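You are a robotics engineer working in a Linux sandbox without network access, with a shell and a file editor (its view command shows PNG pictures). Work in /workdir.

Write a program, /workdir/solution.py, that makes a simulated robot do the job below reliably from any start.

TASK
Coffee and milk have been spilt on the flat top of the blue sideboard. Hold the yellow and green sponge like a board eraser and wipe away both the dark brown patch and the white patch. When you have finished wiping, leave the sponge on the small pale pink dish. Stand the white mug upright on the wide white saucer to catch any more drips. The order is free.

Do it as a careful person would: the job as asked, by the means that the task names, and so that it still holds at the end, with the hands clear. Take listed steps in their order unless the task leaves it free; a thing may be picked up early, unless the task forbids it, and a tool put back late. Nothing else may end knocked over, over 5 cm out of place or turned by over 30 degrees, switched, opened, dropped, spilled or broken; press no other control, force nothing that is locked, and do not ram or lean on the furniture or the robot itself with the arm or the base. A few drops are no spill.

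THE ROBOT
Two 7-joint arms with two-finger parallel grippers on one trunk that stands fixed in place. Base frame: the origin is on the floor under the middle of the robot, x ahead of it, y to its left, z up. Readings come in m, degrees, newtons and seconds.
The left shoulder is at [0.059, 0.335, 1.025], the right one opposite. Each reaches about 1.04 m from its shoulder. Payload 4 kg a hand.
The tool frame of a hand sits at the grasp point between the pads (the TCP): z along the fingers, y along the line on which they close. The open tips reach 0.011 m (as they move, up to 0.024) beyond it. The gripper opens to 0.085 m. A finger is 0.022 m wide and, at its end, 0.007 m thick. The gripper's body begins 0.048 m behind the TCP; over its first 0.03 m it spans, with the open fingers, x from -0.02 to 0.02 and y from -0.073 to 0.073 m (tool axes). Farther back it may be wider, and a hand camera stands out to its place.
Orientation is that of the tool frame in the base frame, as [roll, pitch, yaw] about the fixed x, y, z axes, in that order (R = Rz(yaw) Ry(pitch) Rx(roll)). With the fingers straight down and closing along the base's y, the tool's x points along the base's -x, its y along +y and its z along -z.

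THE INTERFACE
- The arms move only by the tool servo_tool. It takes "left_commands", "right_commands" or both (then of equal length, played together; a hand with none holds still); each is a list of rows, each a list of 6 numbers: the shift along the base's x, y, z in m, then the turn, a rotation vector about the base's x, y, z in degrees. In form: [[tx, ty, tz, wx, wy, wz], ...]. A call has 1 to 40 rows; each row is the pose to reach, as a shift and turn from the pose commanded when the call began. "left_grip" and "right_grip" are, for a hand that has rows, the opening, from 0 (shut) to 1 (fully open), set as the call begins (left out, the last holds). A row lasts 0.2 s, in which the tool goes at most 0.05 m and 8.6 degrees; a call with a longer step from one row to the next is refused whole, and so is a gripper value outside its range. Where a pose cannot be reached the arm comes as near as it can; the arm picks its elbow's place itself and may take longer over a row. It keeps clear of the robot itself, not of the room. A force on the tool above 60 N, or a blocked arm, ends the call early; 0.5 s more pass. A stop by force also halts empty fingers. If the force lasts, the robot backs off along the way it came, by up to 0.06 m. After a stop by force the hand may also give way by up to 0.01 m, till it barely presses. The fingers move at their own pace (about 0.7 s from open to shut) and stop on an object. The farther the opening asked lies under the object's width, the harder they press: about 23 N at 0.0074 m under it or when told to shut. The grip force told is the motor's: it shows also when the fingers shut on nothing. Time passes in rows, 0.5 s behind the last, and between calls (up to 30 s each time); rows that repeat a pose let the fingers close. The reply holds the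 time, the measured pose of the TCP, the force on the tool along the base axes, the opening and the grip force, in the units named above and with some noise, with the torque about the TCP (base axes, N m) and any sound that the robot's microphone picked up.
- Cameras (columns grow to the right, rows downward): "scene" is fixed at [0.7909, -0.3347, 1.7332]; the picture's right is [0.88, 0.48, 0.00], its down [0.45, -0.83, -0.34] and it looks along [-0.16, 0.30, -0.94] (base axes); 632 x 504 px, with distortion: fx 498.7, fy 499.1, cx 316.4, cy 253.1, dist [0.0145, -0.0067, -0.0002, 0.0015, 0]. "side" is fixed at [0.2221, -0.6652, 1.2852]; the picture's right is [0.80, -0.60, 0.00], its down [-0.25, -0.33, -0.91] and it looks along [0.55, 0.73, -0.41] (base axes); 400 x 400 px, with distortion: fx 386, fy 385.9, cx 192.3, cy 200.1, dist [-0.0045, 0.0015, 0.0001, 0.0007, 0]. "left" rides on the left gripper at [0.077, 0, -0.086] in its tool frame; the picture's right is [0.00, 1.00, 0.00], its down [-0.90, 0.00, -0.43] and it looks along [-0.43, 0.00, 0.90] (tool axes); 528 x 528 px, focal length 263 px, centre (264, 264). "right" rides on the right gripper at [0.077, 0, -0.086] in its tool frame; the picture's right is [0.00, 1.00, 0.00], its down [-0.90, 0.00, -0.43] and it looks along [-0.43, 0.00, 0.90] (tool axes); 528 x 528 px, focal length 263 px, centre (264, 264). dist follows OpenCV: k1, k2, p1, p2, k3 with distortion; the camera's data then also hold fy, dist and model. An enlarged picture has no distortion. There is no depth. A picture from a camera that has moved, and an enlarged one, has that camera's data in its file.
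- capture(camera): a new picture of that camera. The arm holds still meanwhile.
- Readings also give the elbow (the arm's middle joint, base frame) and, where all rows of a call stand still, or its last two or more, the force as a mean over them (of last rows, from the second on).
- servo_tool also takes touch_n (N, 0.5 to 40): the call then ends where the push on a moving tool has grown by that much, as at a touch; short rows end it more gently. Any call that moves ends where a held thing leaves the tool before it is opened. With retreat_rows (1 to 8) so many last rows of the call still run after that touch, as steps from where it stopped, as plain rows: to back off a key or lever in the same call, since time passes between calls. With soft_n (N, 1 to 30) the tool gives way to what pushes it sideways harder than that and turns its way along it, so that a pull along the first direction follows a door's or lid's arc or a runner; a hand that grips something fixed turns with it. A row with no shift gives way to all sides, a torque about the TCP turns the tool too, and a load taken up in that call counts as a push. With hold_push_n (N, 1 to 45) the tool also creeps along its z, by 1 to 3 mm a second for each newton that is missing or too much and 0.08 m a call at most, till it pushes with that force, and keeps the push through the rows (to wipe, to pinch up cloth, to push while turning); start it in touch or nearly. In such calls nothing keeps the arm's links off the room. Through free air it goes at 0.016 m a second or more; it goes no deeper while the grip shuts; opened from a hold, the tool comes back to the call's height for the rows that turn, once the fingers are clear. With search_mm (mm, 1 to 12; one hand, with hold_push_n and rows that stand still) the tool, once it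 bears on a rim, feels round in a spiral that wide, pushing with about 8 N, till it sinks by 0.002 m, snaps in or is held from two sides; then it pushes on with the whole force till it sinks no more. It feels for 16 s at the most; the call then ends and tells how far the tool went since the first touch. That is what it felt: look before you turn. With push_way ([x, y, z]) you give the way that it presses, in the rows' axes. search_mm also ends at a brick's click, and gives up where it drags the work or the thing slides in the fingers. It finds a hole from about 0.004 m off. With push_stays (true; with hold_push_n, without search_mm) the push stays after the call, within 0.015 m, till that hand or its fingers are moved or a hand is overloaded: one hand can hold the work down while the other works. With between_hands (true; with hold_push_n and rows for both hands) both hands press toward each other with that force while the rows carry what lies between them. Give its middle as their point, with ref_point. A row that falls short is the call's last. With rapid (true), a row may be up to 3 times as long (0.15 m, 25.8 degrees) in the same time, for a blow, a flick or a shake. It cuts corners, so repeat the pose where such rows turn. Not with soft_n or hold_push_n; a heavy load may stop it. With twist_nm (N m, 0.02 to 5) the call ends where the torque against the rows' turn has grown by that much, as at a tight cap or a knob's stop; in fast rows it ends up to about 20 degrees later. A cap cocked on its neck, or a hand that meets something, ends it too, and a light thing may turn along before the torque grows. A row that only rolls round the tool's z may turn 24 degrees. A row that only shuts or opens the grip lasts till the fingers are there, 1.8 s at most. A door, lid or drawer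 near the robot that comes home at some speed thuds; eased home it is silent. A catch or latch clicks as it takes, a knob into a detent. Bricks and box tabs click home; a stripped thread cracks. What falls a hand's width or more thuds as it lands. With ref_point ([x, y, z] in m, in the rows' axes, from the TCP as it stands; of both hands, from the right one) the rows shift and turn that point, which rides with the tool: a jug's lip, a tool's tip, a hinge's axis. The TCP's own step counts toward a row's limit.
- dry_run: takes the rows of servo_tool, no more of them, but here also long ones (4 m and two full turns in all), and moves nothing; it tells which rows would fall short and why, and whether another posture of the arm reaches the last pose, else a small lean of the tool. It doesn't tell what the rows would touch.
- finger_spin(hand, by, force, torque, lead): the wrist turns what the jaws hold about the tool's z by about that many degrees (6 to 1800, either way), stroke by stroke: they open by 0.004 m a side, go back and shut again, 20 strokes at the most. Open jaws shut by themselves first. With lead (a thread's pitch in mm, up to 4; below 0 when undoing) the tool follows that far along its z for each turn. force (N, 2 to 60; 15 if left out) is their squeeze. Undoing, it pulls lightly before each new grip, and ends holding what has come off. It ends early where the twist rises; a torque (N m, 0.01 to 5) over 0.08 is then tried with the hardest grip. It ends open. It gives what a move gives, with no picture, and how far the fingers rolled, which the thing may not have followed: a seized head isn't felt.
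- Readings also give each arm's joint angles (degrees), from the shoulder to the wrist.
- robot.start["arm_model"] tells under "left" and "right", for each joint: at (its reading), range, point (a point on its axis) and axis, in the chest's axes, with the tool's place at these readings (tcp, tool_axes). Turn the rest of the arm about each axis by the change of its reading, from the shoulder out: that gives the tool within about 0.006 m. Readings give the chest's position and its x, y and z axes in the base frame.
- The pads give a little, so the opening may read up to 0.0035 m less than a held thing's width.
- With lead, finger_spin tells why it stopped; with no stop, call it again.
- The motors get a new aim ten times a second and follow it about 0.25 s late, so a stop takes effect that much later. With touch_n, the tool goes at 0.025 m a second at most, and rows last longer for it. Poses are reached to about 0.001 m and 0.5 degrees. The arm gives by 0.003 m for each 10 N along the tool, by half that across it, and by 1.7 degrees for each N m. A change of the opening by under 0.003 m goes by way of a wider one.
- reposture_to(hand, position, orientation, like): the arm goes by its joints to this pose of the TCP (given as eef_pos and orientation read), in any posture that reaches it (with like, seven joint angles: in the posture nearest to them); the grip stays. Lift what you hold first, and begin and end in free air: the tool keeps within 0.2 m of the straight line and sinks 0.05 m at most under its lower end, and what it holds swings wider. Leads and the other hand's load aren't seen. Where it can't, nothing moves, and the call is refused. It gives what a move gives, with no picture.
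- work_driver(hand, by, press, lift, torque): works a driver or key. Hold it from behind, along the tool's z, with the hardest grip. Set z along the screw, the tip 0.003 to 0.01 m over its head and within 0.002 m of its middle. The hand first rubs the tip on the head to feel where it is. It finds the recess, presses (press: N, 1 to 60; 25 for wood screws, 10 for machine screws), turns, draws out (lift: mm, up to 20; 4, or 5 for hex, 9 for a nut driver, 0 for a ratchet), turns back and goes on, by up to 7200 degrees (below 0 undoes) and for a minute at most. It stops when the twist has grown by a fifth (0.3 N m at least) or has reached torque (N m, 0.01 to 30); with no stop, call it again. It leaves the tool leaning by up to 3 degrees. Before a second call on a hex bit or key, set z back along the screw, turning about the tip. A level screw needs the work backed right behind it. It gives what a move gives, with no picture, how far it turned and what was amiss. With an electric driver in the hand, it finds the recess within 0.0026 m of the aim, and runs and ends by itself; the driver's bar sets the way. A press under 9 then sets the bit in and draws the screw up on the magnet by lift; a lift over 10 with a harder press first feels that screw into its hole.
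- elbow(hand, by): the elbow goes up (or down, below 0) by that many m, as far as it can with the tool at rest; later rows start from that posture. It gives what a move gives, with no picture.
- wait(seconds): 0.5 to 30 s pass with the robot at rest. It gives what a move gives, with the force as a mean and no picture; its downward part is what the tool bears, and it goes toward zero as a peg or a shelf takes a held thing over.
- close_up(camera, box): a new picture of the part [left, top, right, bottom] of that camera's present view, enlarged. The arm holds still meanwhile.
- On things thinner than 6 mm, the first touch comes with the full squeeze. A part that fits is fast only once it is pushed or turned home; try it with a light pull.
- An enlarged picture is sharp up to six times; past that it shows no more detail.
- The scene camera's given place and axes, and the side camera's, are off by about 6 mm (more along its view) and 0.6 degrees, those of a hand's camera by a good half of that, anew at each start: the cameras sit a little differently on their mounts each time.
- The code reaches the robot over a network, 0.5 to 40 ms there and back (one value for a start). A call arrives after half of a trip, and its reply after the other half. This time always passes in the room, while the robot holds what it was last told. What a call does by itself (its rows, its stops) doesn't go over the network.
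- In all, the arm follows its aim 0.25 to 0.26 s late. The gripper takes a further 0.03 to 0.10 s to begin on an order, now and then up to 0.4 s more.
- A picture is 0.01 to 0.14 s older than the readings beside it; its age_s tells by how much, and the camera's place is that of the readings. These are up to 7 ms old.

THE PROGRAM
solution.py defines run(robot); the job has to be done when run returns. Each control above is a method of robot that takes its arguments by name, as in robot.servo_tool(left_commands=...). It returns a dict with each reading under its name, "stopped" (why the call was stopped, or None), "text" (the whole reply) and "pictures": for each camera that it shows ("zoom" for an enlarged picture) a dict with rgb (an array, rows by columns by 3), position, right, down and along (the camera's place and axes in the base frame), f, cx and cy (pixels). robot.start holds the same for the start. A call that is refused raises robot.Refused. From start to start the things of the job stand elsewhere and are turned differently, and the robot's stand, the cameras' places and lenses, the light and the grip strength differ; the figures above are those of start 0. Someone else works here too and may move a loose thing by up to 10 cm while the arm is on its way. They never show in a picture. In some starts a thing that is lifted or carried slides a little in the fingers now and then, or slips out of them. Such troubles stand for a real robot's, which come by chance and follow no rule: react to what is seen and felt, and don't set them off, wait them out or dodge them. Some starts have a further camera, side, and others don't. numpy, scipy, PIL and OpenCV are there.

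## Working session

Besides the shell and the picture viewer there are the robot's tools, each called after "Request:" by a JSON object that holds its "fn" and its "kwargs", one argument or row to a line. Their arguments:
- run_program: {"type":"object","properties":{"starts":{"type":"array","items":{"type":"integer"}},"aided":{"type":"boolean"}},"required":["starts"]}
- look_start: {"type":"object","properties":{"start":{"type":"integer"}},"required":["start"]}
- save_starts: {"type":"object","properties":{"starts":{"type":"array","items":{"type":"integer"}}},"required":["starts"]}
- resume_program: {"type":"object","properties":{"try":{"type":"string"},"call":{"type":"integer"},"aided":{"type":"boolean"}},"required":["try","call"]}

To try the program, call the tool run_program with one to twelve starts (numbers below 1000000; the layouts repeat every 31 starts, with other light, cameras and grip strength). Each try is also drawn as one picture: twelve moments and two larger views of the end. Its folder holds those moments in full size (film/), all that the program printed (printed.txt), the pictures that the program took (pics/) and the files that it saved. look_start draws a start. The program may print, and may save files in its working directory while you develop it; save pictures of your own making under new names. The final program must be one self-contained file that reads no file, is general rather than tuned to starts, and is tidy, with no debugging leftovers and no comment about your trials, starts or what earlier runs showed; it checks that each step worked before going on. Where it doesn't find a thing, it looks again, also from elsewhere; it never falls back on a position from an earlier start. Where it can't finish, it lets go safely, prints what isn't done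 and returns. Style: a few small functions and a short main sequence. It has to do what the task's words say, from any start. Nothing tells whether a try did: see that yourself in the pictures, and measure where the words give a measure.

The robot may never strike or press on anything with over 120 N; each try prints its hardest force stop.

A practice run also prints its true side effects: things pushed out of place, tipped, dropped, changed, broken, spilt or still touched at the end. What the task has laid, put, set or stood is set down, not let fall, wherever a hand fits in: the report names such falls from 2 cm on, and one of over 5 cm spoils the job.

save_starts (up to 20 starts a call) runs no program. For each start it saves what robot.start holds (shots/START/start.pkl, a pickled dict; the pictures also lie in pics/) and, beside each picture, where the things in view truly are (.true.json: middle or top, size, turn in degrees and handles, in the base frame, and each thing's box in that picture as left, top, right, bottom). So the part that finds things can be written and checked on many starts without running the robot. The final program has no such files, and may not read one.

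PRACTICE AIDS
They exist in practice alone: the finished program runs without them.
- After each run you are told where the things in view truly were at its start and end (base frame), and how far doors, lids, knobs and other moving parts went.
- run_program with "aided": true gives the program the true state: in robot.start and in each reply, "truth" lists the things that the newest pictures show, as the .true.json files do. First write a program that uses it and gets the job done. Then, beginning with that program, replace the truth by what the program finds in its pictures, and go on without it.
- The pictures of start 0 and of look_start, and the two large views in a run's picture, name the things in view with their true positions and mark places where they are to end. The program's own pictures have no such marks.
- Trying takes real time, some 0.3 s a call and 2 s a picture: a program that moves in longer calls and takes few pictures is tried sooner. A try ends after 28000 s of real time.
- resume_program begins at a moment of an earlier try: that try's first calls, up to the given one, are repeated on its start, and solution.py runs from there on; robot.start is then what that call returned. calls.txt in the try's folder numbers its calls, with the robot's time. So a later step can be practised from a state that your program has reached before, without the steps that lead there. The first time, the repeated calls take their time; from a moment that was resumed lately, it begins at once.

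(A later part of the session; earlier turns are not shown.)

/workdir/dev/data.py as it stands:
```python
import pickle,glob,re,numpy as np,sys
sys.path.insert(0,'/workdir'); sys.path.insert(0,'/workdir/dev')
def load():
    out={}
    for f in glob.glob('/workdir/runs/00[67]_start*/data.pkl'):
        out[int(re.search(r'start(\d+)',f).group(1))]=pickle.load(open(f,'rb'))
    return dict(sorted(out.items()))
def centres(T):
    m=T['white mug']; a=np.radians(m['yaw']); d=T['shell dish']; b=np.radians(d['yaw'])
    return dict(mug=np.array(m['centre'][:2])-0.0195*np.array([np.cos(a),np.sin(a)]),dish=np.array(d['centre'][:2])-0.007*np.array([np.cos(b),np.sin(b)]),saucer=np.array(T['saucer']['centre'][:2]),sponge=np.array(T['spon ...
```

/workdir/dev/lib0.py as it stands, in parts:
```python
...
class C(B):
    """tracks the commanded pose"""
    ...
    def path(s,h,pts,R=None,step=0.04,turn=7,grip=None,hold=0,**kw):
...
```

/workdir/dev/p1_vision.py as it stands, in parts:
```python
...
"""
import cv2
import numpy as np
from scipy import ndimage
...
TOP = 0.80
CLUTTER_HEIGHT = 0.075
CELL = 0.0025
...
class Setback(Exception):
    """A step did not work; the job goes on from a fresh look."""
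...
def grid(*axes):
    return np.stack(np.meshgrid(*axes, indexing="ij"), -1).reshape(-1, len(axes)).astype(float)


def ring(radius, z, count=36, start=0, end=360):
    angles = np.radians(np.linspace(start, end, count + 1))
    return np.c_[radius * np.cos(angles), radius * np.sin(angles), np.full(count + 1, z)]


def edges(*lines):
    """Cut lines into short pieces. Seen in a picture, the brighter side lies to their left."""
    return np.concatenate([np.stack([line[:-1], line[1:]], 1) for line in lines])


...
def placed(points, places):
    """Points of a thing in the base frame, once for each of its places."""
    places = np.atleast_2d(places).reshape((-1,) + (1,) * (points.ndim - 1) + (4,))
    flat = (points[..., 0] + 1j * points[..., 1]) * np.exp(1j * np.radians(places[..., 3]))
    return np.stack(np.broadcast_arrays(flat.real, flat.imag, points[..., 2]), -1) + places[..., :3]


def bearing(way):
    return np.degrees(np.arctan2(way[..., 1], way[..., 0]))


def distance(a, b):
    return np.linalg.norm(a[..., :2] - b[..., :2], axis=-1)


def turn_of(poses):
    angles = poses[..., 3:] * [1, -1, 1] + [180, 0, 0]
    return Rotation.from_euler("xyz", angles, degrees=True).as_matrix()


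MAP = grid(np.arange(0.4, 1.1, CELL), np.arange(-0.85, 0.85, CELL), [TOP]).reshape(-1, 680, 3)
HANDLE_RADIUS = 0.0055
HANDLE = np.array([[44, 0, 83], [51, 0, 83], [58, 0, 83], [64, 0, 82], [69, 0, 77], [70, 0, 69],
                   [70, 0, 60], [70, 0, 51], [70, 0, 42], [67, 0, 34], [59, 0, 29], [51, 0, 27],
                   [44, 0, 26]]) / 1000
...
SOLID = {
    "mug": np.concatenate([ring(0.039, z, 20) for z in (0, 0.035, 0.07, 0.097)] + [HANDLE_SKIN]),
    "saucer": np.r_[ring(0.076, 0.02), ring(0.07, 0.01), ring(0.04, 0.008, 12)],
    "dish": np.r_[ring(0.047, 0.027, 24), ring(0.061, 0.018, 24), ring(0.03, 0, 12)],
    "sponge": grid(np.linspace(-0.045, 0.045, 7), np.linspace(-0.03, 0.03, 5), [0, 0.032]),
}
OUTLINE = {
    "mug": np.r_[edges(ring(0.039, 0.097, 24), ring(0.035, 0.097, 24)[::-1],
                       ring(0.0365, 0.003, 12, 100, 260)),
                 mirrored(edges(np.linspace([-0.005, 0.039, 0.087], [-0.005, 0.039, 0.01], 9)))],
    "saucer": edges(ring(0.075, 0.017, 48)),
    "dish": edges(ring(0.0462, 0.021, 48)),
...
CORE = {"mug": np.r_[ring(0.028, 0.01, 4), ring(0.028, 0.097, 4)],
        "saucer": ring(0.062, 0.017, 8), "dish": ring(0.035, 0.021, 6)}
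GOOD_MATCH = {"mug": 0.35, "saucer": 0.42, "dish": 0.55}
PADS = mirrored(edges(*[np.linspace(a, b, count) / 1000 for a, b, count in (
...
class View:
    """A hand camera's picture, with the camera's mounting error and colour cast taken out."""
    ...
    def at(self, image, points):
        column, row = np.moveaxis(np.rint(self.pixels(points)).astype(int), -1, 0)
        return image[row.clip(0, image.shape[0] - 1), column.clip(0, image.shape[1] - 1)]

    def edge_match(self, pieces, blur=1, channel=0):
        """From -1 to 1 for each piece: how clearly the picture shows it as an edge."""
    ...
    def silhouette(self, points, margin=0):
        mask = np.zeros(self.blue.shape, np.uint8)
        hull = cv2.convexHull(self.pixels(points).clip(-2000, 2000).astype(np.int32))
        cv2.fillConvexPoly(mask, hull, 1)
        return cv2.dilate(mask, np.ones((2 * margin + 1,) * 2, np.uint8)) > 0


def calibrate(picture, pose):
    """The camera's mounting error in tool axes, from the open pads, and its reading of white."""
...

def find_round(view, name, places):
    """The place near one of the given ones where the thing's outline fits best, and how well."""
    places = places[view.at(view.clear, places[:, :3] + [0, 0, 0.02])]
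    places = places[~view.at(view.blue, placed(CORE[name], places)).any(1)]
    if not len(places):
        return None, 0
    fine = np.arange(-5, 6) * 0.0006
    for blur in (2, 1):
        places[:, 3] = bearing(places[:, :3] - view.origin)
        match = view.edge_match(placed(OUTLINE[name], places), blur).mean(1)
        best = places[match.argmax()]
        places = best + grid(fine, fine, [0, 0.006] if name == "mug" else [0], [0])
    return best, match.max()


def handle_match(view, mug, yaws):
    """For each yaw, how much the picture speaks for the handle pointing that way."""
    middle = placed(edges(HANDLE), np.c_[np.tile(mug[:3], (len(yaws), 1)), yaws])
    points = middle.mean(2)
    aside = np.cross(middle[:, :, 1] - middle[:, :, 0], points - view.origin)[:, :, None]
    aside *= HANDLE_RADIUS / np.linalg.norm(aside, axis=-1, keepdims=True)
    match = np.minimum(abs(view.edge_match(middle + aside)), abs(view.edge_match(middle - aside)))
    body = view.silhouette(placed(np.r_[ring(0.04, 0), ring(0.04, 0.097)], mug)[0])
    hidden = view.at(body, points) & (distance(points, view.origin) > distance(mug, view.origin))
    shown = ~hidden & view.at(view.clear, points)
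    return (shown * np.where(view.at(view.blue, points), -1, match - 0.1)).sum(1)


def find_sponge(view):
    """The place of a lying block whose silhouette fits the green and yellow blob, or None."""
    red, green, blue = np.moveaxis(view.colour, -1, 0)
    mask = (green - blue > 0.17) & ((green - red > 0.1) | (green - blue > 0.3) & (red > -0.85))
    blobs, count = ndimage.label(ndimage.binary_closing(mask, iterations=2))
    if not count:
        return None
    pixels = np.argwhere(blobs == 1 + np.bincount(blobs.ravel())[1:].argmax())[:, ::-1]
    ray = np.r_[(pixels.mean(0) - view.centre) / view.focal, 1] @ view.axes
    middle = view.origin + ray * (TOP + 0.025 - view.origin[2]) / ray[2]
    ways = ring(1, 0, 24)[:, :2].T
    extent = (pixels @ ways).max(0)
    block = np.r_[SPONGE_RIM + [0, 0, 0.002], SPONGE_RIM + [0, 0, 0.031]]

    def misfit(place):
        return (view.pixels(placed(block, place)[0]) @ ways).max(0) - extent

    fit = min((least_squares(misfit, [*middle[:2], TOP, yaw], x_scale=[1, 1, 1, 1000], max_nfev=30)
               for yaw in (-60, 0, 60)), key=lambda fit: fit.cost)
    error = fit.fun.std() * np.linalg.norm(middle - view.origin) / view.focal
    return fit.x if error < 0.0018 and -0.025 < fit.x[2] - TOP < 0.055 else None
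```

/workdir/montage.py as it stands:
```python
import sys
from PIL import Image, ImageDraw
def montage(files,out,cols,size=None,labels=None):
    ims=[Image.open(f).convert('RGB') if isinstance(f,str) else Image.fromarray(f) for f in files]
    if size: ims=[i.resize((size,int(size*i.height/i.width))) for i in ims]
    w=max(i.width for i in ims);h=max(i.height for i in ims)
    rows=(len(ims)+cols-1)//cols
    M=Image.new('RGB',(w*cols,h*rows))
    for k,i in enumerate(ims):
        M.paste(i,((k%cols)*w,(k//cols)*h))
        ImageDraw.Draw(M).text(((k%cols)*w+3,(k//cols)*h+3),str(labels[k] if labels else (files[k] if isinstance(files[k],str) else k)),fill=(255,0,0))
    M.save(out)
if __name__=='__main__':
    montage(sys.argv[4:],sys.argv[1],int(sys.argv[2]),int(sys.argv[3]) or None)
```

```bash
cd /workdir && cat > /tmp/a.py <<'EOF'
import sys; sys.path.insert(0,'/workdir/dev')
from data import *
from montage import montage
D=load()
ims=[];lab=[]
for s in (0,1,2,6,9,11):
    for k in ('sl','sr'):
        ims.append(D[s][k]['rgb']); lab.append(f'{s}{k}')
montage(ims,'m0.png',4,480,lab)
T=D[1]['sl']['truth']
for k,v in T.items(): print(k,v)
EOF
python3 /tmp/a.py
```

```text
sponge {'name': 'sponge', 'centre': [0.652, -0.166, 0.816], 'corners': [[0.631, -0.216, 0.803], [0.706, -0.167, 0.817], [0.673, -0.117, 0.803], [0.598, -0.166, 0.803]], 'top_z': 0.832}
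shell dish {'name': 'shell dish', 'centre': [0.654, -0.341, 0.814], 'size': [0.103, 0.093, 0.027], 'yaw': 163.0, 'tilt': 0, 'foot_top_z': [0.8, 0.827]}
white mug {'name': 'white mug', 'centre': [0.884, 0.168, 0.849], 'size': [0.115, 0.076, 0.097], 'yaw': 137.0, 'tilt': 0, 'foot_top_z': [0.8, 0.897], 'handles': [[0.847, 0.203, 0.855]]}
saucer {'name': 'saucer', 'centre': [0.83, -0.065, 0.81], 'size': [0.15, 0.148, 0.02], 'yaw': 113.0, 'tilt': 0, 'foot_top_z': [0.8, 0.82]}
tissue box {'name': 'tissue box', 'centre': [0.729, 0.401, 0.836], 'size': [0.232, 0.118, 0.072], 'yaw': -72.0, 'tilt': 0, 'foot_top_z': [0.8, 0.872]}
```

View /workdir/m0.png

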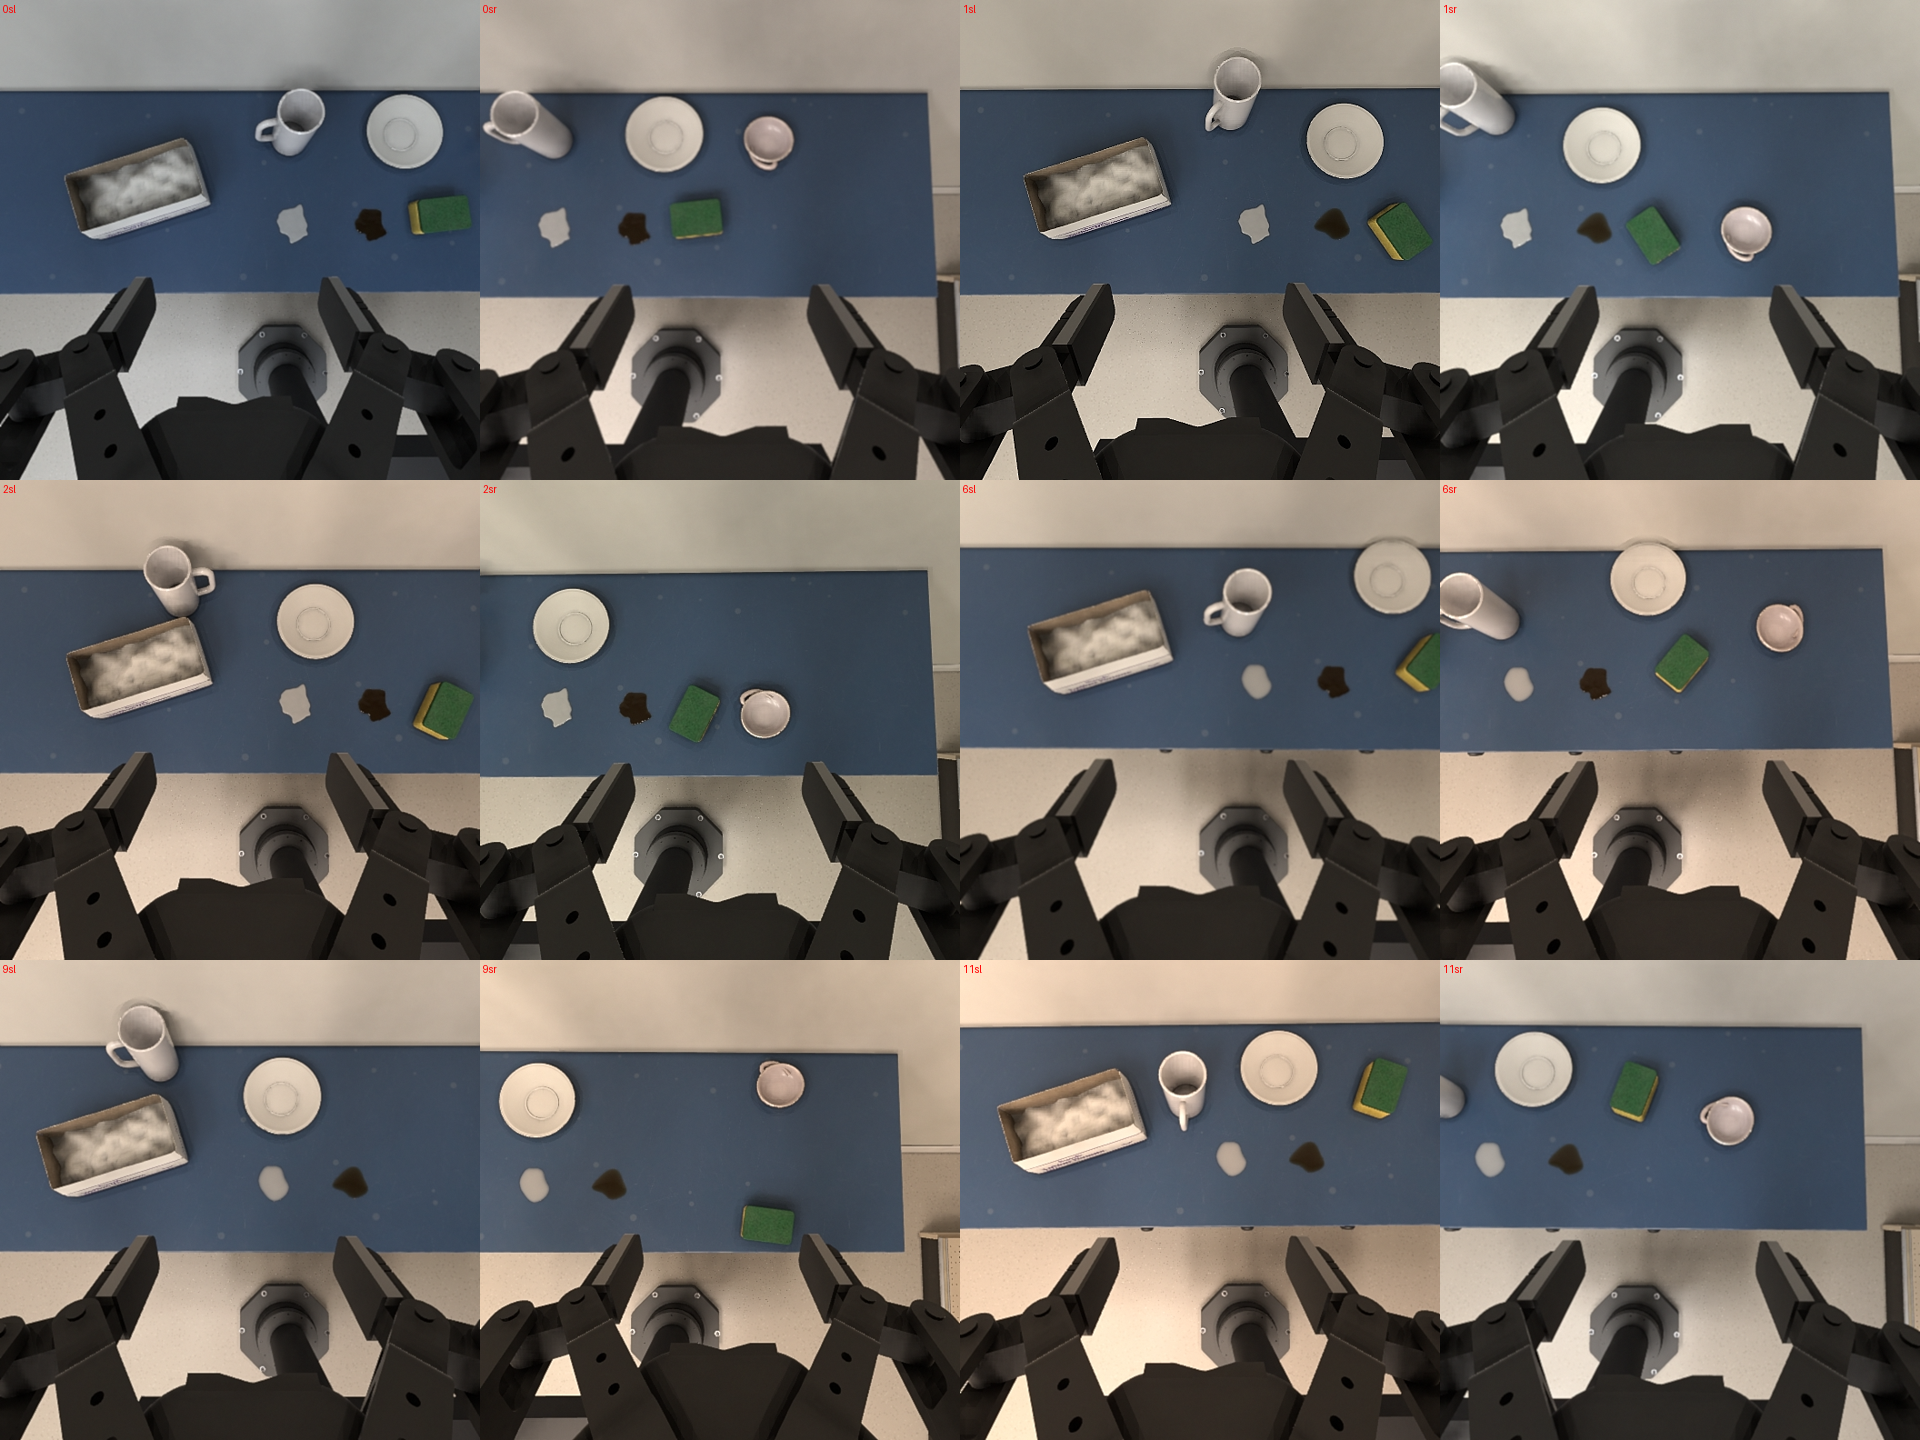

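```bash
cd /workdir && cat dev/e2.py dev/e3.py dev/e4.py | head -120; grep -h -i "reach\|short" runs/00[2-5]_start0/printed.txt | cut -c1-400 | head -20; python3 -c "import numpy, scipy, cv2; print(numpy.__version__, scipy.__version__, cv2.__version__)"; nproc
```

```text
def run(robot):
    b=C(robot); h='right'
    for k in('left','right'): b.flip(k)
    b.move('left',[0.6,0.25,1.14],frame(0,20))
    T=b.truth; sp=np.array(T['sponge']['centre'])
    def look(P,r=.1):
        zoomon(b,'side',robot.start['pictures']['side'],P,r); print('   sponge',b.truth['sponge'])
    R=frame(96,25); g=np.array([sp[0],sp[1],0.829])
    b.move(h,g+[0,0,.08],R,hold=2); b.cap(h)
    b.move(h,g,step=.02,hold=2); look(g)
    for w in (0.056,0.050,0.044):
        b.grip(h,w/0.085)
    look(g); b.cap(h)
    b.move(h,g+[0,0,.05],step=.02); look(g)
    P=np.array([0.670,-0.044,0.829])
    b.move(h,P+[0,0,.05],frame(0,30),hold=2); b.cap(h)
    b.move(h,P+[0,0,.01]); b.move(h,P+[0,0,-.015],touch_n=3); look(P)
    b.move(h,b.pose(h)[0],hold=5,hold_push_n=6,push_way=[0,0,-1]); look(P)
    p=b.pose(h)[0]
    b.path(h,[p+[-0.03,0,0],p+[0.03,0,0],p],step=.012,hold_push_n=6,push_way=[0,0,-1]); look(P)
    b.move(h,b.pose(h)[0]+[0,0,.05]);b.move(h,P+[-0.08,0,.1]); pl=b.cap(h); zoomon(b,h,pl,P-[0,0,.029],.08)
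    P=np.array([0.672,0.118,0.829])
    b.move(h,P+[0,0,.05],frame(20,30),hold=2);
    b.move(h,P+[0,0,.01]); b.move(h,P+[0,0,-.015],touch_n=3)
    p=b.pose(h)[0]
    b.path(h,[p+[0,-0.03,0],p+[0,0.03,0],p],step=.012,hold_push_n=3,push_way=[0,0,-1]); look(P)
    b.move(h,b.pose(h)[0]+[0,0,.05]);b.move(h,P+[-0.08,-.03,.1]); pl=b.cap(h); zoomon(b,h,pl,P-[0,0,.029],.08)
    D=np.array([0.838,-0.314,0.86])
    b.move(h,D+[0,0,.06],frame(0,30),hold=2); b.cap(h)
    b.move(h,D+[0,0,.01]); b.move(h,D+[0,0,-.03],touch_n=2); look(D-[0,0,.02])
    b.grip(h,.9); look(D-[0,0,.02]); b.move(h,D+[-.04,0,.08]); look(D-[0,0,.02]); b.cap(h); b.cap('scene')
def run(robot):
    b=C(robot); h='right'
    for k in('left','right'): b.flip(k)
    b.move('left',[0.55,0.30,1.12],frame(-20,20),hold=2)
    T=b.truth; sp=np.array(T['sponge']['centre'])
    pl=b.cap('left')
    def look():
        zoomon(b,'left',pl,[0.67,0.04,0.8],.17); zoomon(b,'scene',robot.start['pictures']['scene'],[0.67,0.04,0.8],.17)
    look()
    R=frame(96,25); g=np.array([sp[0],sp[1],0.829])
    b.move(h,g+[0,0,.08],R,hold=2)
    b.move(h,g,step=.02,hold=2); b.grip(h,0.042/0.085)
    b.move(h,g+[0,0,.05],step=.02)
    for it in range(4):
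        for P,F in((np.array([0.670,-0.044,0.829]),6),(np.array([0.672,0.118,0.829]),10)):
            b.move(h,P+[0,-0.04,.05],frame(0,30)); b.move(h,P+[0,-0.04,.012]); b.move(h,P+[0,-0.04,-.015],touch_n=3)
            p=b.pose(h)[0]
            b.path(h,[p+[0,0.08,0],p]*2,step=.016,hold_push_n=F,push_way=[0,0,-1])
            zoomon(b,'side',robot.start['pictures']['side'],P,.1); print(b.truth['sponge'])
            b.move(h,b.pose(h)[0]+[0,0,.05])
        b.move(h,[0.6,-0.25,0.92]); look()
def run(robot):
    b=C(robot)
    for k in('left','right'): b.flip(k)
    T=b.truth; m=T['white mug']; a=np.radians(m['yaw']); mc=np.array(m['centre'])-0.0195*np.array([np.cos(a),np.sin(a),0])
    side=robot.start['pictures']['side']; scene=robot.start['pictures']['scene']
    h='right'
    P=np.array([0.60,-0.15,1.20]); v=P-side['position']; az=np.degrees(np.arctan2(v[1],v[0]))
    b.move('left',[0.5,0.4,1.14],frame(0,20))
    b.move(h,P,frame(az-90,0),hold=3); zoomon(b,'side',side,P+[0,0,.08],.13); print('POSE',b.last[h+'_eef_pos'],b.last[h+'_orientation'])
    b.move(h,P,frame(az,0),hold=3); zoomon(b,'side',side,P+[0,0,.08],.13); print('POSE',b.last[h+'_eef_pos'],b.last[h+'_orientation'])
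    b.grip(h,.53); zoomon(b,'side',side,P+[0,0,.08],.13); b.grip(h,1)
    b.move(h,[0.5,-0.45,1.14],frame(0,20))
    h='left'; R=frame(-35,55); z=R.as_matrix()[:,2]; g=np.array([mc[0],mc[1],0.882])
    b.move(h,g-0.12*z+[0,0,.03],R,hold=2); b.cap(h); b.move(h,g-0.06*z,hold=2); b.cap(h)
    b.move(h,g,hold=2,touch_n=4); b.cap(h); zoomon(b,'side',side,g,.1); zoomon(b,'scene',scene,g,.1)
    b.grip(h,0); print(b.truth['white mug'])
    b.move(h,g+[0,0,.03],step=.01,hold=3); b.cap(h); zoomon(b,'side',side,g,.1); print(b.truth['white mug'])
    S=np.array(T['saucer']['centre']); s=np.array([S[0],S[1],0.882+.03])
    b.move(h,s,frame(-30,55),step=.02,hold=3); b.cap(h); zoomon(b,'side',side,s,.1);print(b.truth['white mug'])
    b.move(h,s-[0,0,.012],hold=1); b.move(h,s-[0,0,.035],touch_n=3);  zoomon(b,'side',side,s-[0,0,.04],.1);print(b.truth['white mug'])
    b.grip(h,1); z=frame(-30,55).as_matrix()[:,2]
    b.move(h,b.pose(h)[0]-0.12*z,step=.015); b.cap(h); zoomon(b,'side',side,s-[0,0,.04],.1);print(b.truth['white mug'])
0 30 every row is in reach dict_keys(['stopped', 'text', 'every row is in reach', 'truth', 'pictures'])
0 45 every row is in reach dict_keys(['stopped', 'text', 'every row is in reach', 'truth', 'pictures'])
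0 60 every row is in reach dict_keys(['stopped', 'text', 'every row is in reach', 'truth', 'pictures'])
30 60 every row is in reach dict_keys(['stopped', 'text', 'every row is in reach', 'truth', 'pictures'])
-45 60 every row is in reach dict_keys(['stopped', 'text', 'every row is in reach', 'truth', 'pictures'])
2.3.5 1.16.1 4.12.0
2
```

```bash
cd /workdir && python3 - <<'EOF'
s=open('dev/p1_vision.py').read()
a=s.index('def find_round'); b=s.index('def handle_match')
s=s[:a]+'''def find_round(view, name, places, shown):
    """The place near one of the given ones where the thing's outline fits best, and how well."""
    places = places[view.at(view.clear, places[:, :3] + [0, 0, 0.02])]
    places = places[~view.at(view.blue, placed(CORE[name], places)).any(1)]
    if not len(places):
        return None, 0
    fine = np.arange(-5, 6) * 0.0006
    for blur in (2, 1):
        places[:, 3] = bearing(places[:, :3] - view.origin)
        pieces = placed(OUTLINE[name], places)
        seen = view.at(shown, pieces.mean(2))
        match = (seen * view.edge_match(pieces, blur)).sum(1)
        match /= np.maximum(seen.sum(1), 0.6 * seen.shape[1])
        best = places[match.argmax()]
        places = best + grid(fine, fine, [0, 0.006] if name == "mug" else [0], [0])
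    return best, match.max()


'''+s[b:]
s=s.replace('import cv2\n','import cv2\n')
open('dev/p1_vision.py','w').write(s)
EOF
cat > dev/p2_scene.py <<'EOF'


def largest(mask):
    blobs, _ = ndimage.label(mask)
    return mask & (blobs == np.bincount(blobs[mask], minlength=1).argmax())


class Scene:
    """What the views show: the free top, the wall, the things of the job, patches and clutter."""

    def __init__(self, views):
        self.views, self.things, self.handle_votes = views, {}, 0
        blue = np.any([view.at(view.blue & view.clear, MAP) for view in views], 0)
        cells = np.argwhere(largest(ndimage.binary_opening(blue, iterations=3)))
        if len(cells) * CELL ** 2 < 0.15:
            raise Setback("the blue top is not in view")
        top = np.zeros(blue.shape, np.uint8)
        cv2.fillConvexPoly(top, cv2.convexHull(cells[:, ::-1].astype(np.int32)), 1)
        self.wall = MAP[top > 0][:, 0].max() - 0.005
        self.inset = ndimage.distance_transform_edt(top) * CELL
        for name in ("sponge", "mug", "saucer", "dish"):
            self.locate(name, views)
        self.sort_rest(~blue & (self.inset > 0.012))

    def shown(self, view, names, margin):
        """The part of the picture that neither the fingers nor the named things cover."""
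        covers = [view.silhouette(placed(SOLID[name], place)[0], margin)
                  for name, place in self.things.items() if name in names]
        return view.clear & ~np.any(covers, 0)

    def locate(self, name, views, within=None):
        """Find a thing, anywhere or near its last place; tell whether it was found."""
        spots = MAP[self.inset > 0.015]
        if within:
            spots = spots[distance(spots, self.things[name]) < within]
        found = []
        for view in views:
            if name == "sponge":
                place, match = find_sponge(view)
            else:
                shown = self.shown(view, {"mug", "sponge"} - {name}, 2)
                place, match = find_round(view, name, np.c_[spots, np.zeros(len(spots))], shown)
            if match > GOOD_MATCH[name] and distance(spots, place).min() < 0.005:
                found.append((match / np.linalg.norm(place[:3] - view.origin) ** 2, view, place))
        if not found:
            return False
        best = max(found, key=lambda entry: entry[0])[2].copy()
        weights, views, places = zip(*[entry for entry in found if distance(entry[2], best) < 0.02])
        best[:3] = np.average(places, 0, weights)[:3]
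        if name == "mug":
            self.handle_votes += sum(map(handle_match, views, places))
            best[3] = YAWS[self.handle_votes.argmax()]
        self.things[name] = best
        return True

    def sort_rest(self, odd):
        """Sort what is neither blue nor a known thing: large is clutter, small is a patch."""
        seen = [view.at(self.shown(view, SOLID, 3), MAP) for view in self.views]
        blobs, count = ndimage.label(ndimage.binary_opening(odd & np.any(seen, 0), iterations=2))
        self.clutter, self.patches = np.zeros((0, 3)), []
        for blob in (blobs == label + 1 for label in range(count)):
            if blob.sum() * CELL ** 2 < 0.008:
                self.patches.append(MAP[blob])
                continue
            lids = MAP[::3, ::3][blob[::3, ::3]] + [0, 0, CLUTTER_HEIGHT]
            lids = lids[~np.any([view.at(view.blue & view.clear, lids) for view in self.views], 0)]
            self.clutter = np.r_[self.clutter, lids]
EOF
python3 - <<'EOF'
s=open('/workdir/dev/p1_vision.py').read()
s=s.replace('''def handle_match(view, mug, yaws):
    """For each yaw, how much the picture speaks for the handle pointing that way."""
    middle = placed(edges(HANDLE), np.c_[np.tile(mug[:3], (len(yaws), 1)), yaws])''','''def handle_match(view, mug):
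    """For each of the YAWS, how much the picture speaks for the handle pointing that way."""
    middle = placed(edges(HANDLE), grid(*mug[:3, None], YAWS))''')
s=s.replace('HANDLE_RADIUS = 0.0055\n','YAWS = np.arange(0, 360, 3)\nHANDLE_RADIUS = 0.0055\n')
s=s.replace('GOOD_MATCH = {"mug": 0.35, "saucer": 0.42, "dish": 0.55}','GOOD_MATCH = {"mug": 0.35, "saucer": 0.45, "dish": 0.5, "sponge": 0.5}')
s=s.replace('''"""The place of a lying block whose silhouette fits the green and yellow blob, or None."""''','''"""The place of a lying block whose silhouette fits the green and yellow blob, and how well."""''')
s=s.replace('''    blobs, count = ndimage.label(ndimage.binary_closing(mask, iterations=2))
    if not count:
        return None
    pixels = np.argwhere(blobs == 1 + np.bincount(blobs.ravel())[1:].argmax())[:, ::-1]
''','''    pixels = np.argwhere(largest(ndimage.binary_closing(mask, iterations=2)))[:, ::-1]
    if len(pixels) < 200:
        return None, 0
''')
s=s.replace('''    return fit.x if error < 0.0018 and -0.025 < fit.x[2] - TOP < 0.055 else None
''','''    return fit.x, (-0.025 < fit.x[2] - TOP < 0.055) * (1 - error / 0.0036)
''')
open('/workdir/dev/p1_vision.py','w').write(s)
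EOF
cat > dev/t_scene.py <<'EOF'
import sys,time; sys.path.insert(0,'/workdir/dev')
from data import *
exec(open('/workdir/dev/p1_vision.py').read()+open('/workdir/dev/p2_scene.py').read())
np.set_printoptions(precision=3,suppress=True,linewidth=220)
D=load()
def mk(s):
    cal={}
    for k in('sl','sr'):
        p=D[s][k]; pose=p['pose']*[1,1,1,1,-1,1]-[0,0,0,180,0,0]; cal[p['hand']]=calibrate(p,pose)
    out={}
    for k,p in D[s].items():
        pose=p['pose']*[1,1,1,1,-1,1]-[0,0,0,180,0,0]; sh,w=cal[p['hand']]; out[k]=View(p,turn_of(pose)@sh,w)
    return out
if __name__=='__main__':
  from montage import montage
  ims=[]
  for s in D:
    VV=mk(s); t=time.time(); sc=Scene([VV['sl'],VV['sr']]); T=D[s]['sr']['truth']; c=centres(T)
    print(s,'wall %.3f'%sc.wall,{n:round(float(distance(p,c[n])*1000),1) for n,p in sc.things.items()},'yaw',(sc.things['mug'][3]-T['white mug']['yaw']+180)%360-180,[(np.round(p.mean(0)[:2],3).tolist(),round(len(p)*CELL**2*1e4)) for p in sc.patches],len(sc.clutter),'%.1f'%(time.time()-t))
    im=np.zeros(MAP.shape,np.uint8); im[sc.inset>0]=(40,60,120)
    def dot(P,col):
        i=np.rint((P[:,:2]-MAP[0,0,:2])/CELL).astype(int); im[i[:,0],i[:,1]]=col
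    for p in sc.patches: dot(p,(255,255,0))
    dot(sc.clutter,(255,0,0))
    for n,p in sc.things.items(): dot(placed(SOLID[n],p)[0],(255,255,255))
    b=T['tissue box']; dot(placed(grid(np.linspace(-.5,.5,40)*b['size'][0],[-b['size'][1]/2,b['size'][1]/2],[0]),np.r_[b['centre'],b['yaw']])[0],(0,255,0))
    ims.append(im[::-1,::-1].copy())
  montage(ims,'/workdir/m0.png',3,None,list(D))
EOF
python3 dev/t_scene.py
```

```text
0 wall 0.940 {'sponge': 1.0, 'mug': 2.6, 'saucer': 0.9, 'dish': 1.2} yaw 0.0 [([0.67, 0.11], 33), ([0.667, -0.047], 28)] 455 0.9
1 wall 0.945 {'sponge': 0.2, 'mug': 3.3, 'saucer': 0.9, 'dish': 2.1} yaw 1.0 [([0.67, 0.109], 30), ([0.668, -0.05], 24)] 445 0.9
2 wall 0.943 {'sponge': 1.9, 'mug': 676.8, 'saucer': 1.5} yaw -66.0 [([0.668, 0.108], 33), ([0.666, -0.05], 30)] 622 0.7
3 wall 0.943 {'sponge': 1.9, 'mug': 3.5, 'saucer': 2.2, 'dish': 2.5} yaw -2.0 [([0.668, 0.061], 28), ([0.667, -0.096], 25)] 451 0.8
4 wall 0.940 {'sponge': 3.4, 'mug': 6.2, 'saucer': 3.1, 'dish': 4.4} yaw 1.0 [([0.669, 0.105], 28), ([0.665, -0.05], 25)] 459 0.8
5 wall 0.943 {'sponge': 4.8, 'mug': 1.5, 'saucer': 1.2, 'dish': 2.5} yaw -2.0 [([0.669, 0.158], 32), ([0.667, 0.001], 27)] 461 0.8
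6 wall 0.990 {'sponge': 0.9, 'mug': 4.9, 'saucer': 3.2, 'dish': 2.0} yaw 2.0 [([0.714, 0.107], 30), ([0.715, -0.049], 29)] 455 0.9
7 wall 0.940 {'sponge': 0.7, 'mug': 2.4, 'saucer': 1.0, 'dish': 2.8} yaw 0.0 [([0.67, 0.158], 34), ([0.668, 0.001], 30)] 453 0.9
8 wall 0.943 {'sponge': 4.7, 'mug': 3.2, 'saucer': 2.0, 'dish': 5.3} yaw -2.0 [([0.668, 0.159], 31), ([0.667, 0.001], 27)] 448 0.8
9 wall 0.945 {'sponge': 1.0, 'mug': 1.4, 'saucer': 2.1, 'dish': 1.6} yaw 2.0 [([0.668, 0.157], 28), ([0.669, 0.002], 26)] 455 0.7
10 wall 0.945 {'sponge': 3.7, 'mug': 3.4, 'saucer': 3.9, 'dish': 5.1} yaw 0.0 [([0.672, 0.107], 31), ([0.67, -0.05], 27)] 451 0.9
11 wall 0.998 {'sponge': 2.1, 'mug': 1.5, 'saucer': 4.6, 'dish': 1.7} yaw 2.0 [([0.72, 0.157], 30), ([0.721, 0.001], 27)] 453 0.8Traceback (most recent call last):
  File "/workdir/dev/t_scene.py", line 26, in <module>
    b=T['tissue box']; dot(placed(grid(np.linspace(-.5,.5,40)*b['size'][0],[-b['size'][1]/2,b['size'][1]/2],[0]),np.r_[b['centre'],b['yaw']])[0],(0,255,0))
      ~^^^^^^^^^^^^^^
KeyError: 'tissue box'
```

View /workdir/m0.png

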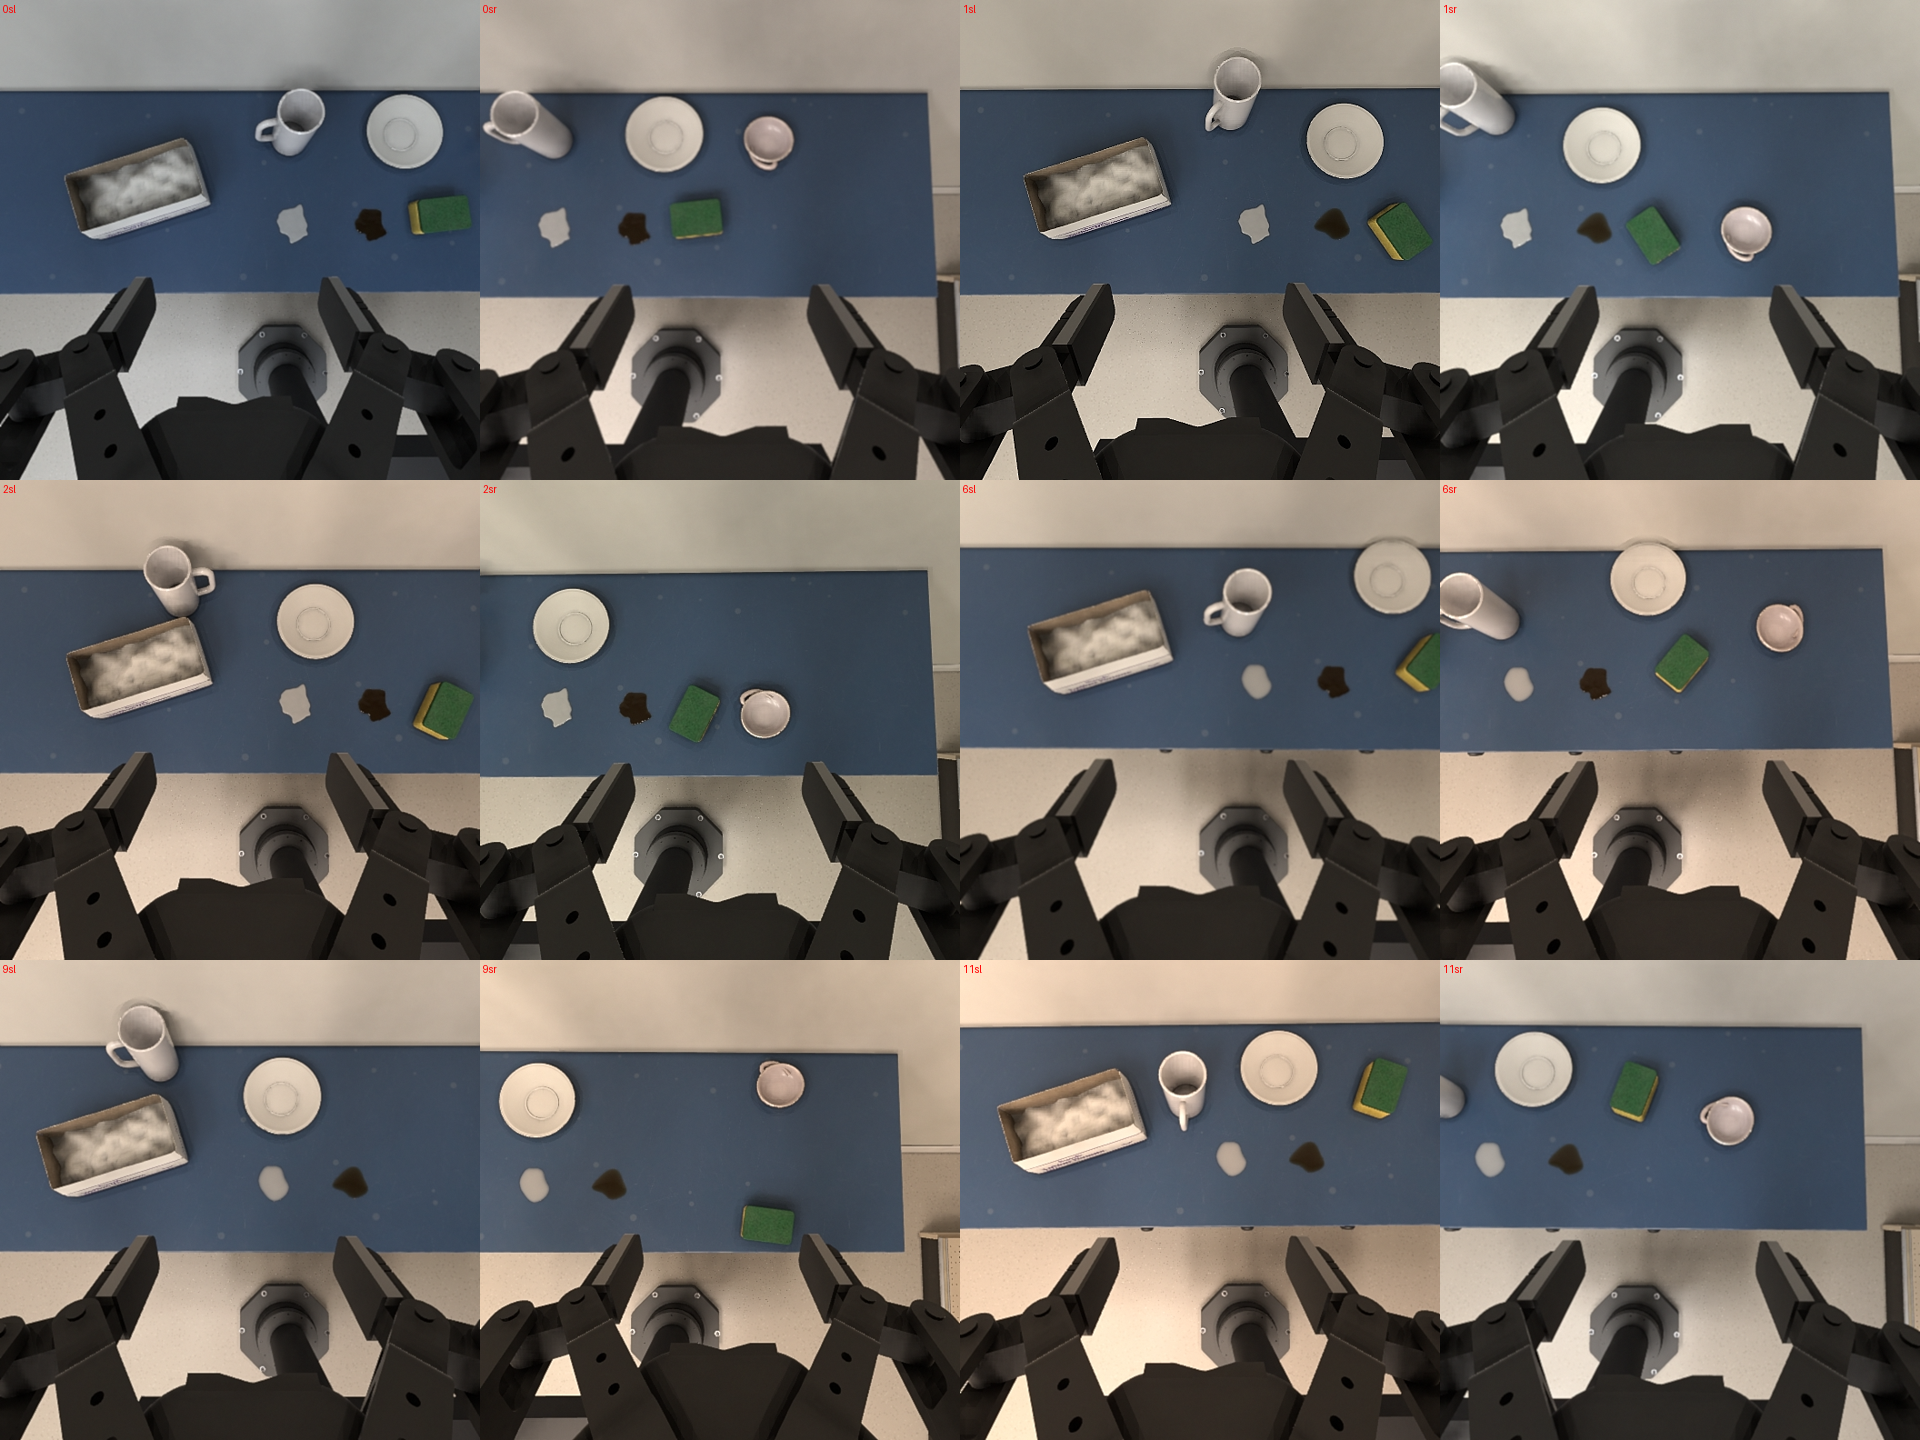

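```bash
cd /workdir && cat > /tmp/a.py <<'EOF'
import sys; sys.path.insert(0,'/workdir/dev')
from t_scene import *
for s in D:
    VV=mk(s); row=''
    for k in ('sl','sr','mug','sponge'):
        v=VV[k]; c=centres(D[s][k]['truth']); row+=' |'+k
        for n,P in (('mug',np.concatenate([ring(r,.097,12) for r in(.01,.02,.03)])),('dish',np.concatenate([ring(r,.021,12) for r in(.015,.028,.04)])),('saucer',np.concatenate([ring(r,.017,12) for r in(.02,.04,.06)]))):
            Q=placed(P,np.r_[c[n],.8,0])[0]
            if v.at(v.clear,Q).all():
                col=np.median(v.at(v.colour,Q),0); C=v.at(v.colour,Q)
                row+=' %s rg%+.3f bg%+.3f L%+.2f'%(n[0],np.median(C[:,0]-C[:,1]),np.median(C[:,2]-C[:,1]),col[1])
    print(s,row[:200])
EOF
python3 /tmp/a.py
```

```text
0  |sl m rg+0.005 bg+0.029 L-0.27 s rg+0.000 bg-0.001 L+0.01 |sr m rg+0.002 bg+0.026 L-0.32 d rg+0.048 bg+0.021 L-0.10 s rg-0.003 bg-0.002 L+0.07 |mug m rg+0.008 bg+0.025 L-0.34 s rg+0.000 bg-0.003 L+0.
1  |sl m rg+0.004 bg+0.029 L-0.20 s rg+0.000 bg-0.004 L-0.01 |sr d rg+0.050 bg+0.023 L-0.13 s rg-0.001 bg-0.004 L+0.01 |mug m rg+0.003 bg+0.023 L-0.25 |sponge
2  |sl m rg+0.005 bg+0.029 L-0.25 s rg+0.000 bg-0.003 L-0.01 |sr d rg+0.048 bg+0.023 L-0.11 s rg-0.001 bg-0.003 L+0.04 |mug m rg+0.004 bg+0.025 L-0.30 |sponge
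3  |sl m rg+0.005 bg+0.023 L-0.26 s rg-0.001 bg-0.002 L-0.02 |sr m rg+0.006 bg+0.026 L-0.32 d rg+0.048 bg+0.022 L-0.09 s rg-0.002 bg-0.001 L-0.00 |mug m rg+0.007 bg+0.023 L-0.35 s rg-0.000 bg-0.001 L+0.
4  |sl m rg+0.000 bg+0.029 L-0.15 s rg-0.000 bg-0.003 L-0.03 |sr m rg+0.001 bg+0.025 L-0.19 d rg+0.047 bg+0.025 L-0.05 s rg-0.002 bg-0.005 L+0.00 |mug m rg+0.004 bg+0.027 L-0.36 |sponge
5  |sl m rg+0.008 bg+0.024 L-0.34 d rg+0.048 bg+0.026 L-0.09 s rg-0.001 bg-0.004 L+0.00 |sr d rg+0.046 bg+0.024 L-0.07 s rg-0.003 bg-0.002 L+0.03 |mug |sponge
6  |sl m rg+0.003 bg+0.024 L-0.17 s rg+0.001 bg-0.006 L-0.06 |sr d rg+0.053 bg+0.015 L-0.13 s rg-0.000 bg-0.003 L+0.03 |mug m rg+0.004 bg+0.022 L-0.27 |sponge s rg-0.001 bg-0.002 L+0.04
7  |sl m rg+0.003 bg+0.028 L-0.24 s rg+0.001 bg-0.005 L-0.07 |sr d rg+0.049 bg+0.022 L-0.11 s rg-0.001 bg-0.004 L-0.02 |mug m rg+0.004 bg+0.026 L-0.39 s rg+0.002 bg-0.004 L-0.10 |sponge d rg+0.049 bg+0.
8  |sl m rg+0.003 bg+0.025 L-0.22 s rg+0.001 bg-0.007 L-0.04 |sr d rg+0.047 bg+0.024 L-0.09 s rg-0.003 bg-0.002 L+0.03 |mug m rg+0.003 bg+0.022 L-0.33 |sponge d rg+0.049 bg+0.022 L-0.08
9  |sl m rg+0.007 bg+0.024 L-0.36 s rg-0.000 bg-0.004 L+0.01 |sr d rg+0.052 bg+0.019 L-0.16 s rg-0.000 bg-0.003 L+0.08 |mug m rg+0.005 bg+0.022 L-0.41 |sponge
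10  |sl m rg+0.003 bg+0.027 L-0.27 s rg+0.000 bg-0.005 L-0.05 |sr d rg+0.049 bg+0.025 L-0.08 s rg-0.002 bg-0.003 L+0.01 |mug |sponge d rg+0.050 bg+0.024 L-0.18
11  |sl m rg+0.005 bg+0.025 L-0.31 s rg+0.002 bg-0.006 L-0.05 |sr d rg+0.050 bg+0.023 L-0.10 s rg-0.001 bg-0.004 L+0.02 |mug m rg+0.005 bg+0.027 L-0.35 s rg+0.002 bg-0.007 L-0.16 |sponge
12  |sl m rg+0.001 bg+0.027 L-0.15 d rg+0.049 bg+0.022 L-0.18 s rg+0.000 bg-0.007 L-0.08 |sr d rg+0.045 bg+0.022 L-0.06 s rg-0.002 bg-0.003 L+0.02 |mug m rg+0.005 bg+0.020 L-0.44 |sponge
13  |sl m rg+0.002 bg+0.028 L-0.18 s rg-0.000 bg-0.007 L-0.05 |sr d rg+0.050 bg+0.022 L-0.15 s rg+0.000 bg-0.004 L+0.03 |mug m rg+0.003 bg+0.026 L-0.39 |sponge d rg+0.048 bg+0.027 L-0.06
14  |sl m rg+0.004 bg+0.026 L-0.28 s rg-0.001 bg-0.002 L-0.01 |sr m rg+0.003 bg+0.026 L-0.27 d rg+0.049 bg+0.026 L-0.04 s rg-0.003 bg-0.001 L+0.06 |mug m rg+0.007 bg+0.024 L-0.34 s rg-0.000 bg-0.002 L+0.
16  |sl m rg+0.002 bg+0.029 L-0.20 s rg-0.001 bg-0.003 L-0.04 |sr d rg+0.050 bg+0.022 L-0.18 s rg-0.002 bg-0.004 L+0.01 |mug m rg+0.004 bg+0.027 L-0.27 |sponge
17  |sl m rg+0.003 bg+0.027 L-0.20 s rg-0.001 bg-0.004 L-0.02 |sr m rg-0.001 bg+0.024 L-0.20 d rg+0.045 bg+0.023 L-0.07 s rg-0.005 bg-0.007 L+0.05 |mug m rg+0.006 bg+0.025 L-0.25 |sponge
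18  |sl m rg+0.005 bg+0.028 L-0.33 s rg-0.000 bg-0.003 L-0.05 |sr m rg+0.004 bg+0.028 L-0.32 d rg+0.047 bg+0.023 L-0.09 s rg-0.002 bg-0.001 L+0.02 |mug m rg+0.007 bg+0.026 L-0.38 |sponge d rg+0.048 bg+0.
19  |sl m rg+0.001 bg+0.024 L-0.32 s rg-0.001 bg-0.004 L+0.00 |sr d rg+0.047 bg+0.021 L-0.08 s rg-0.000 bg-0.004 L+0.03 |mug m rg+0.003 bg+0.026 L-0.40 |sponge d rg+0.050 bg+0.023 L-0.10
```

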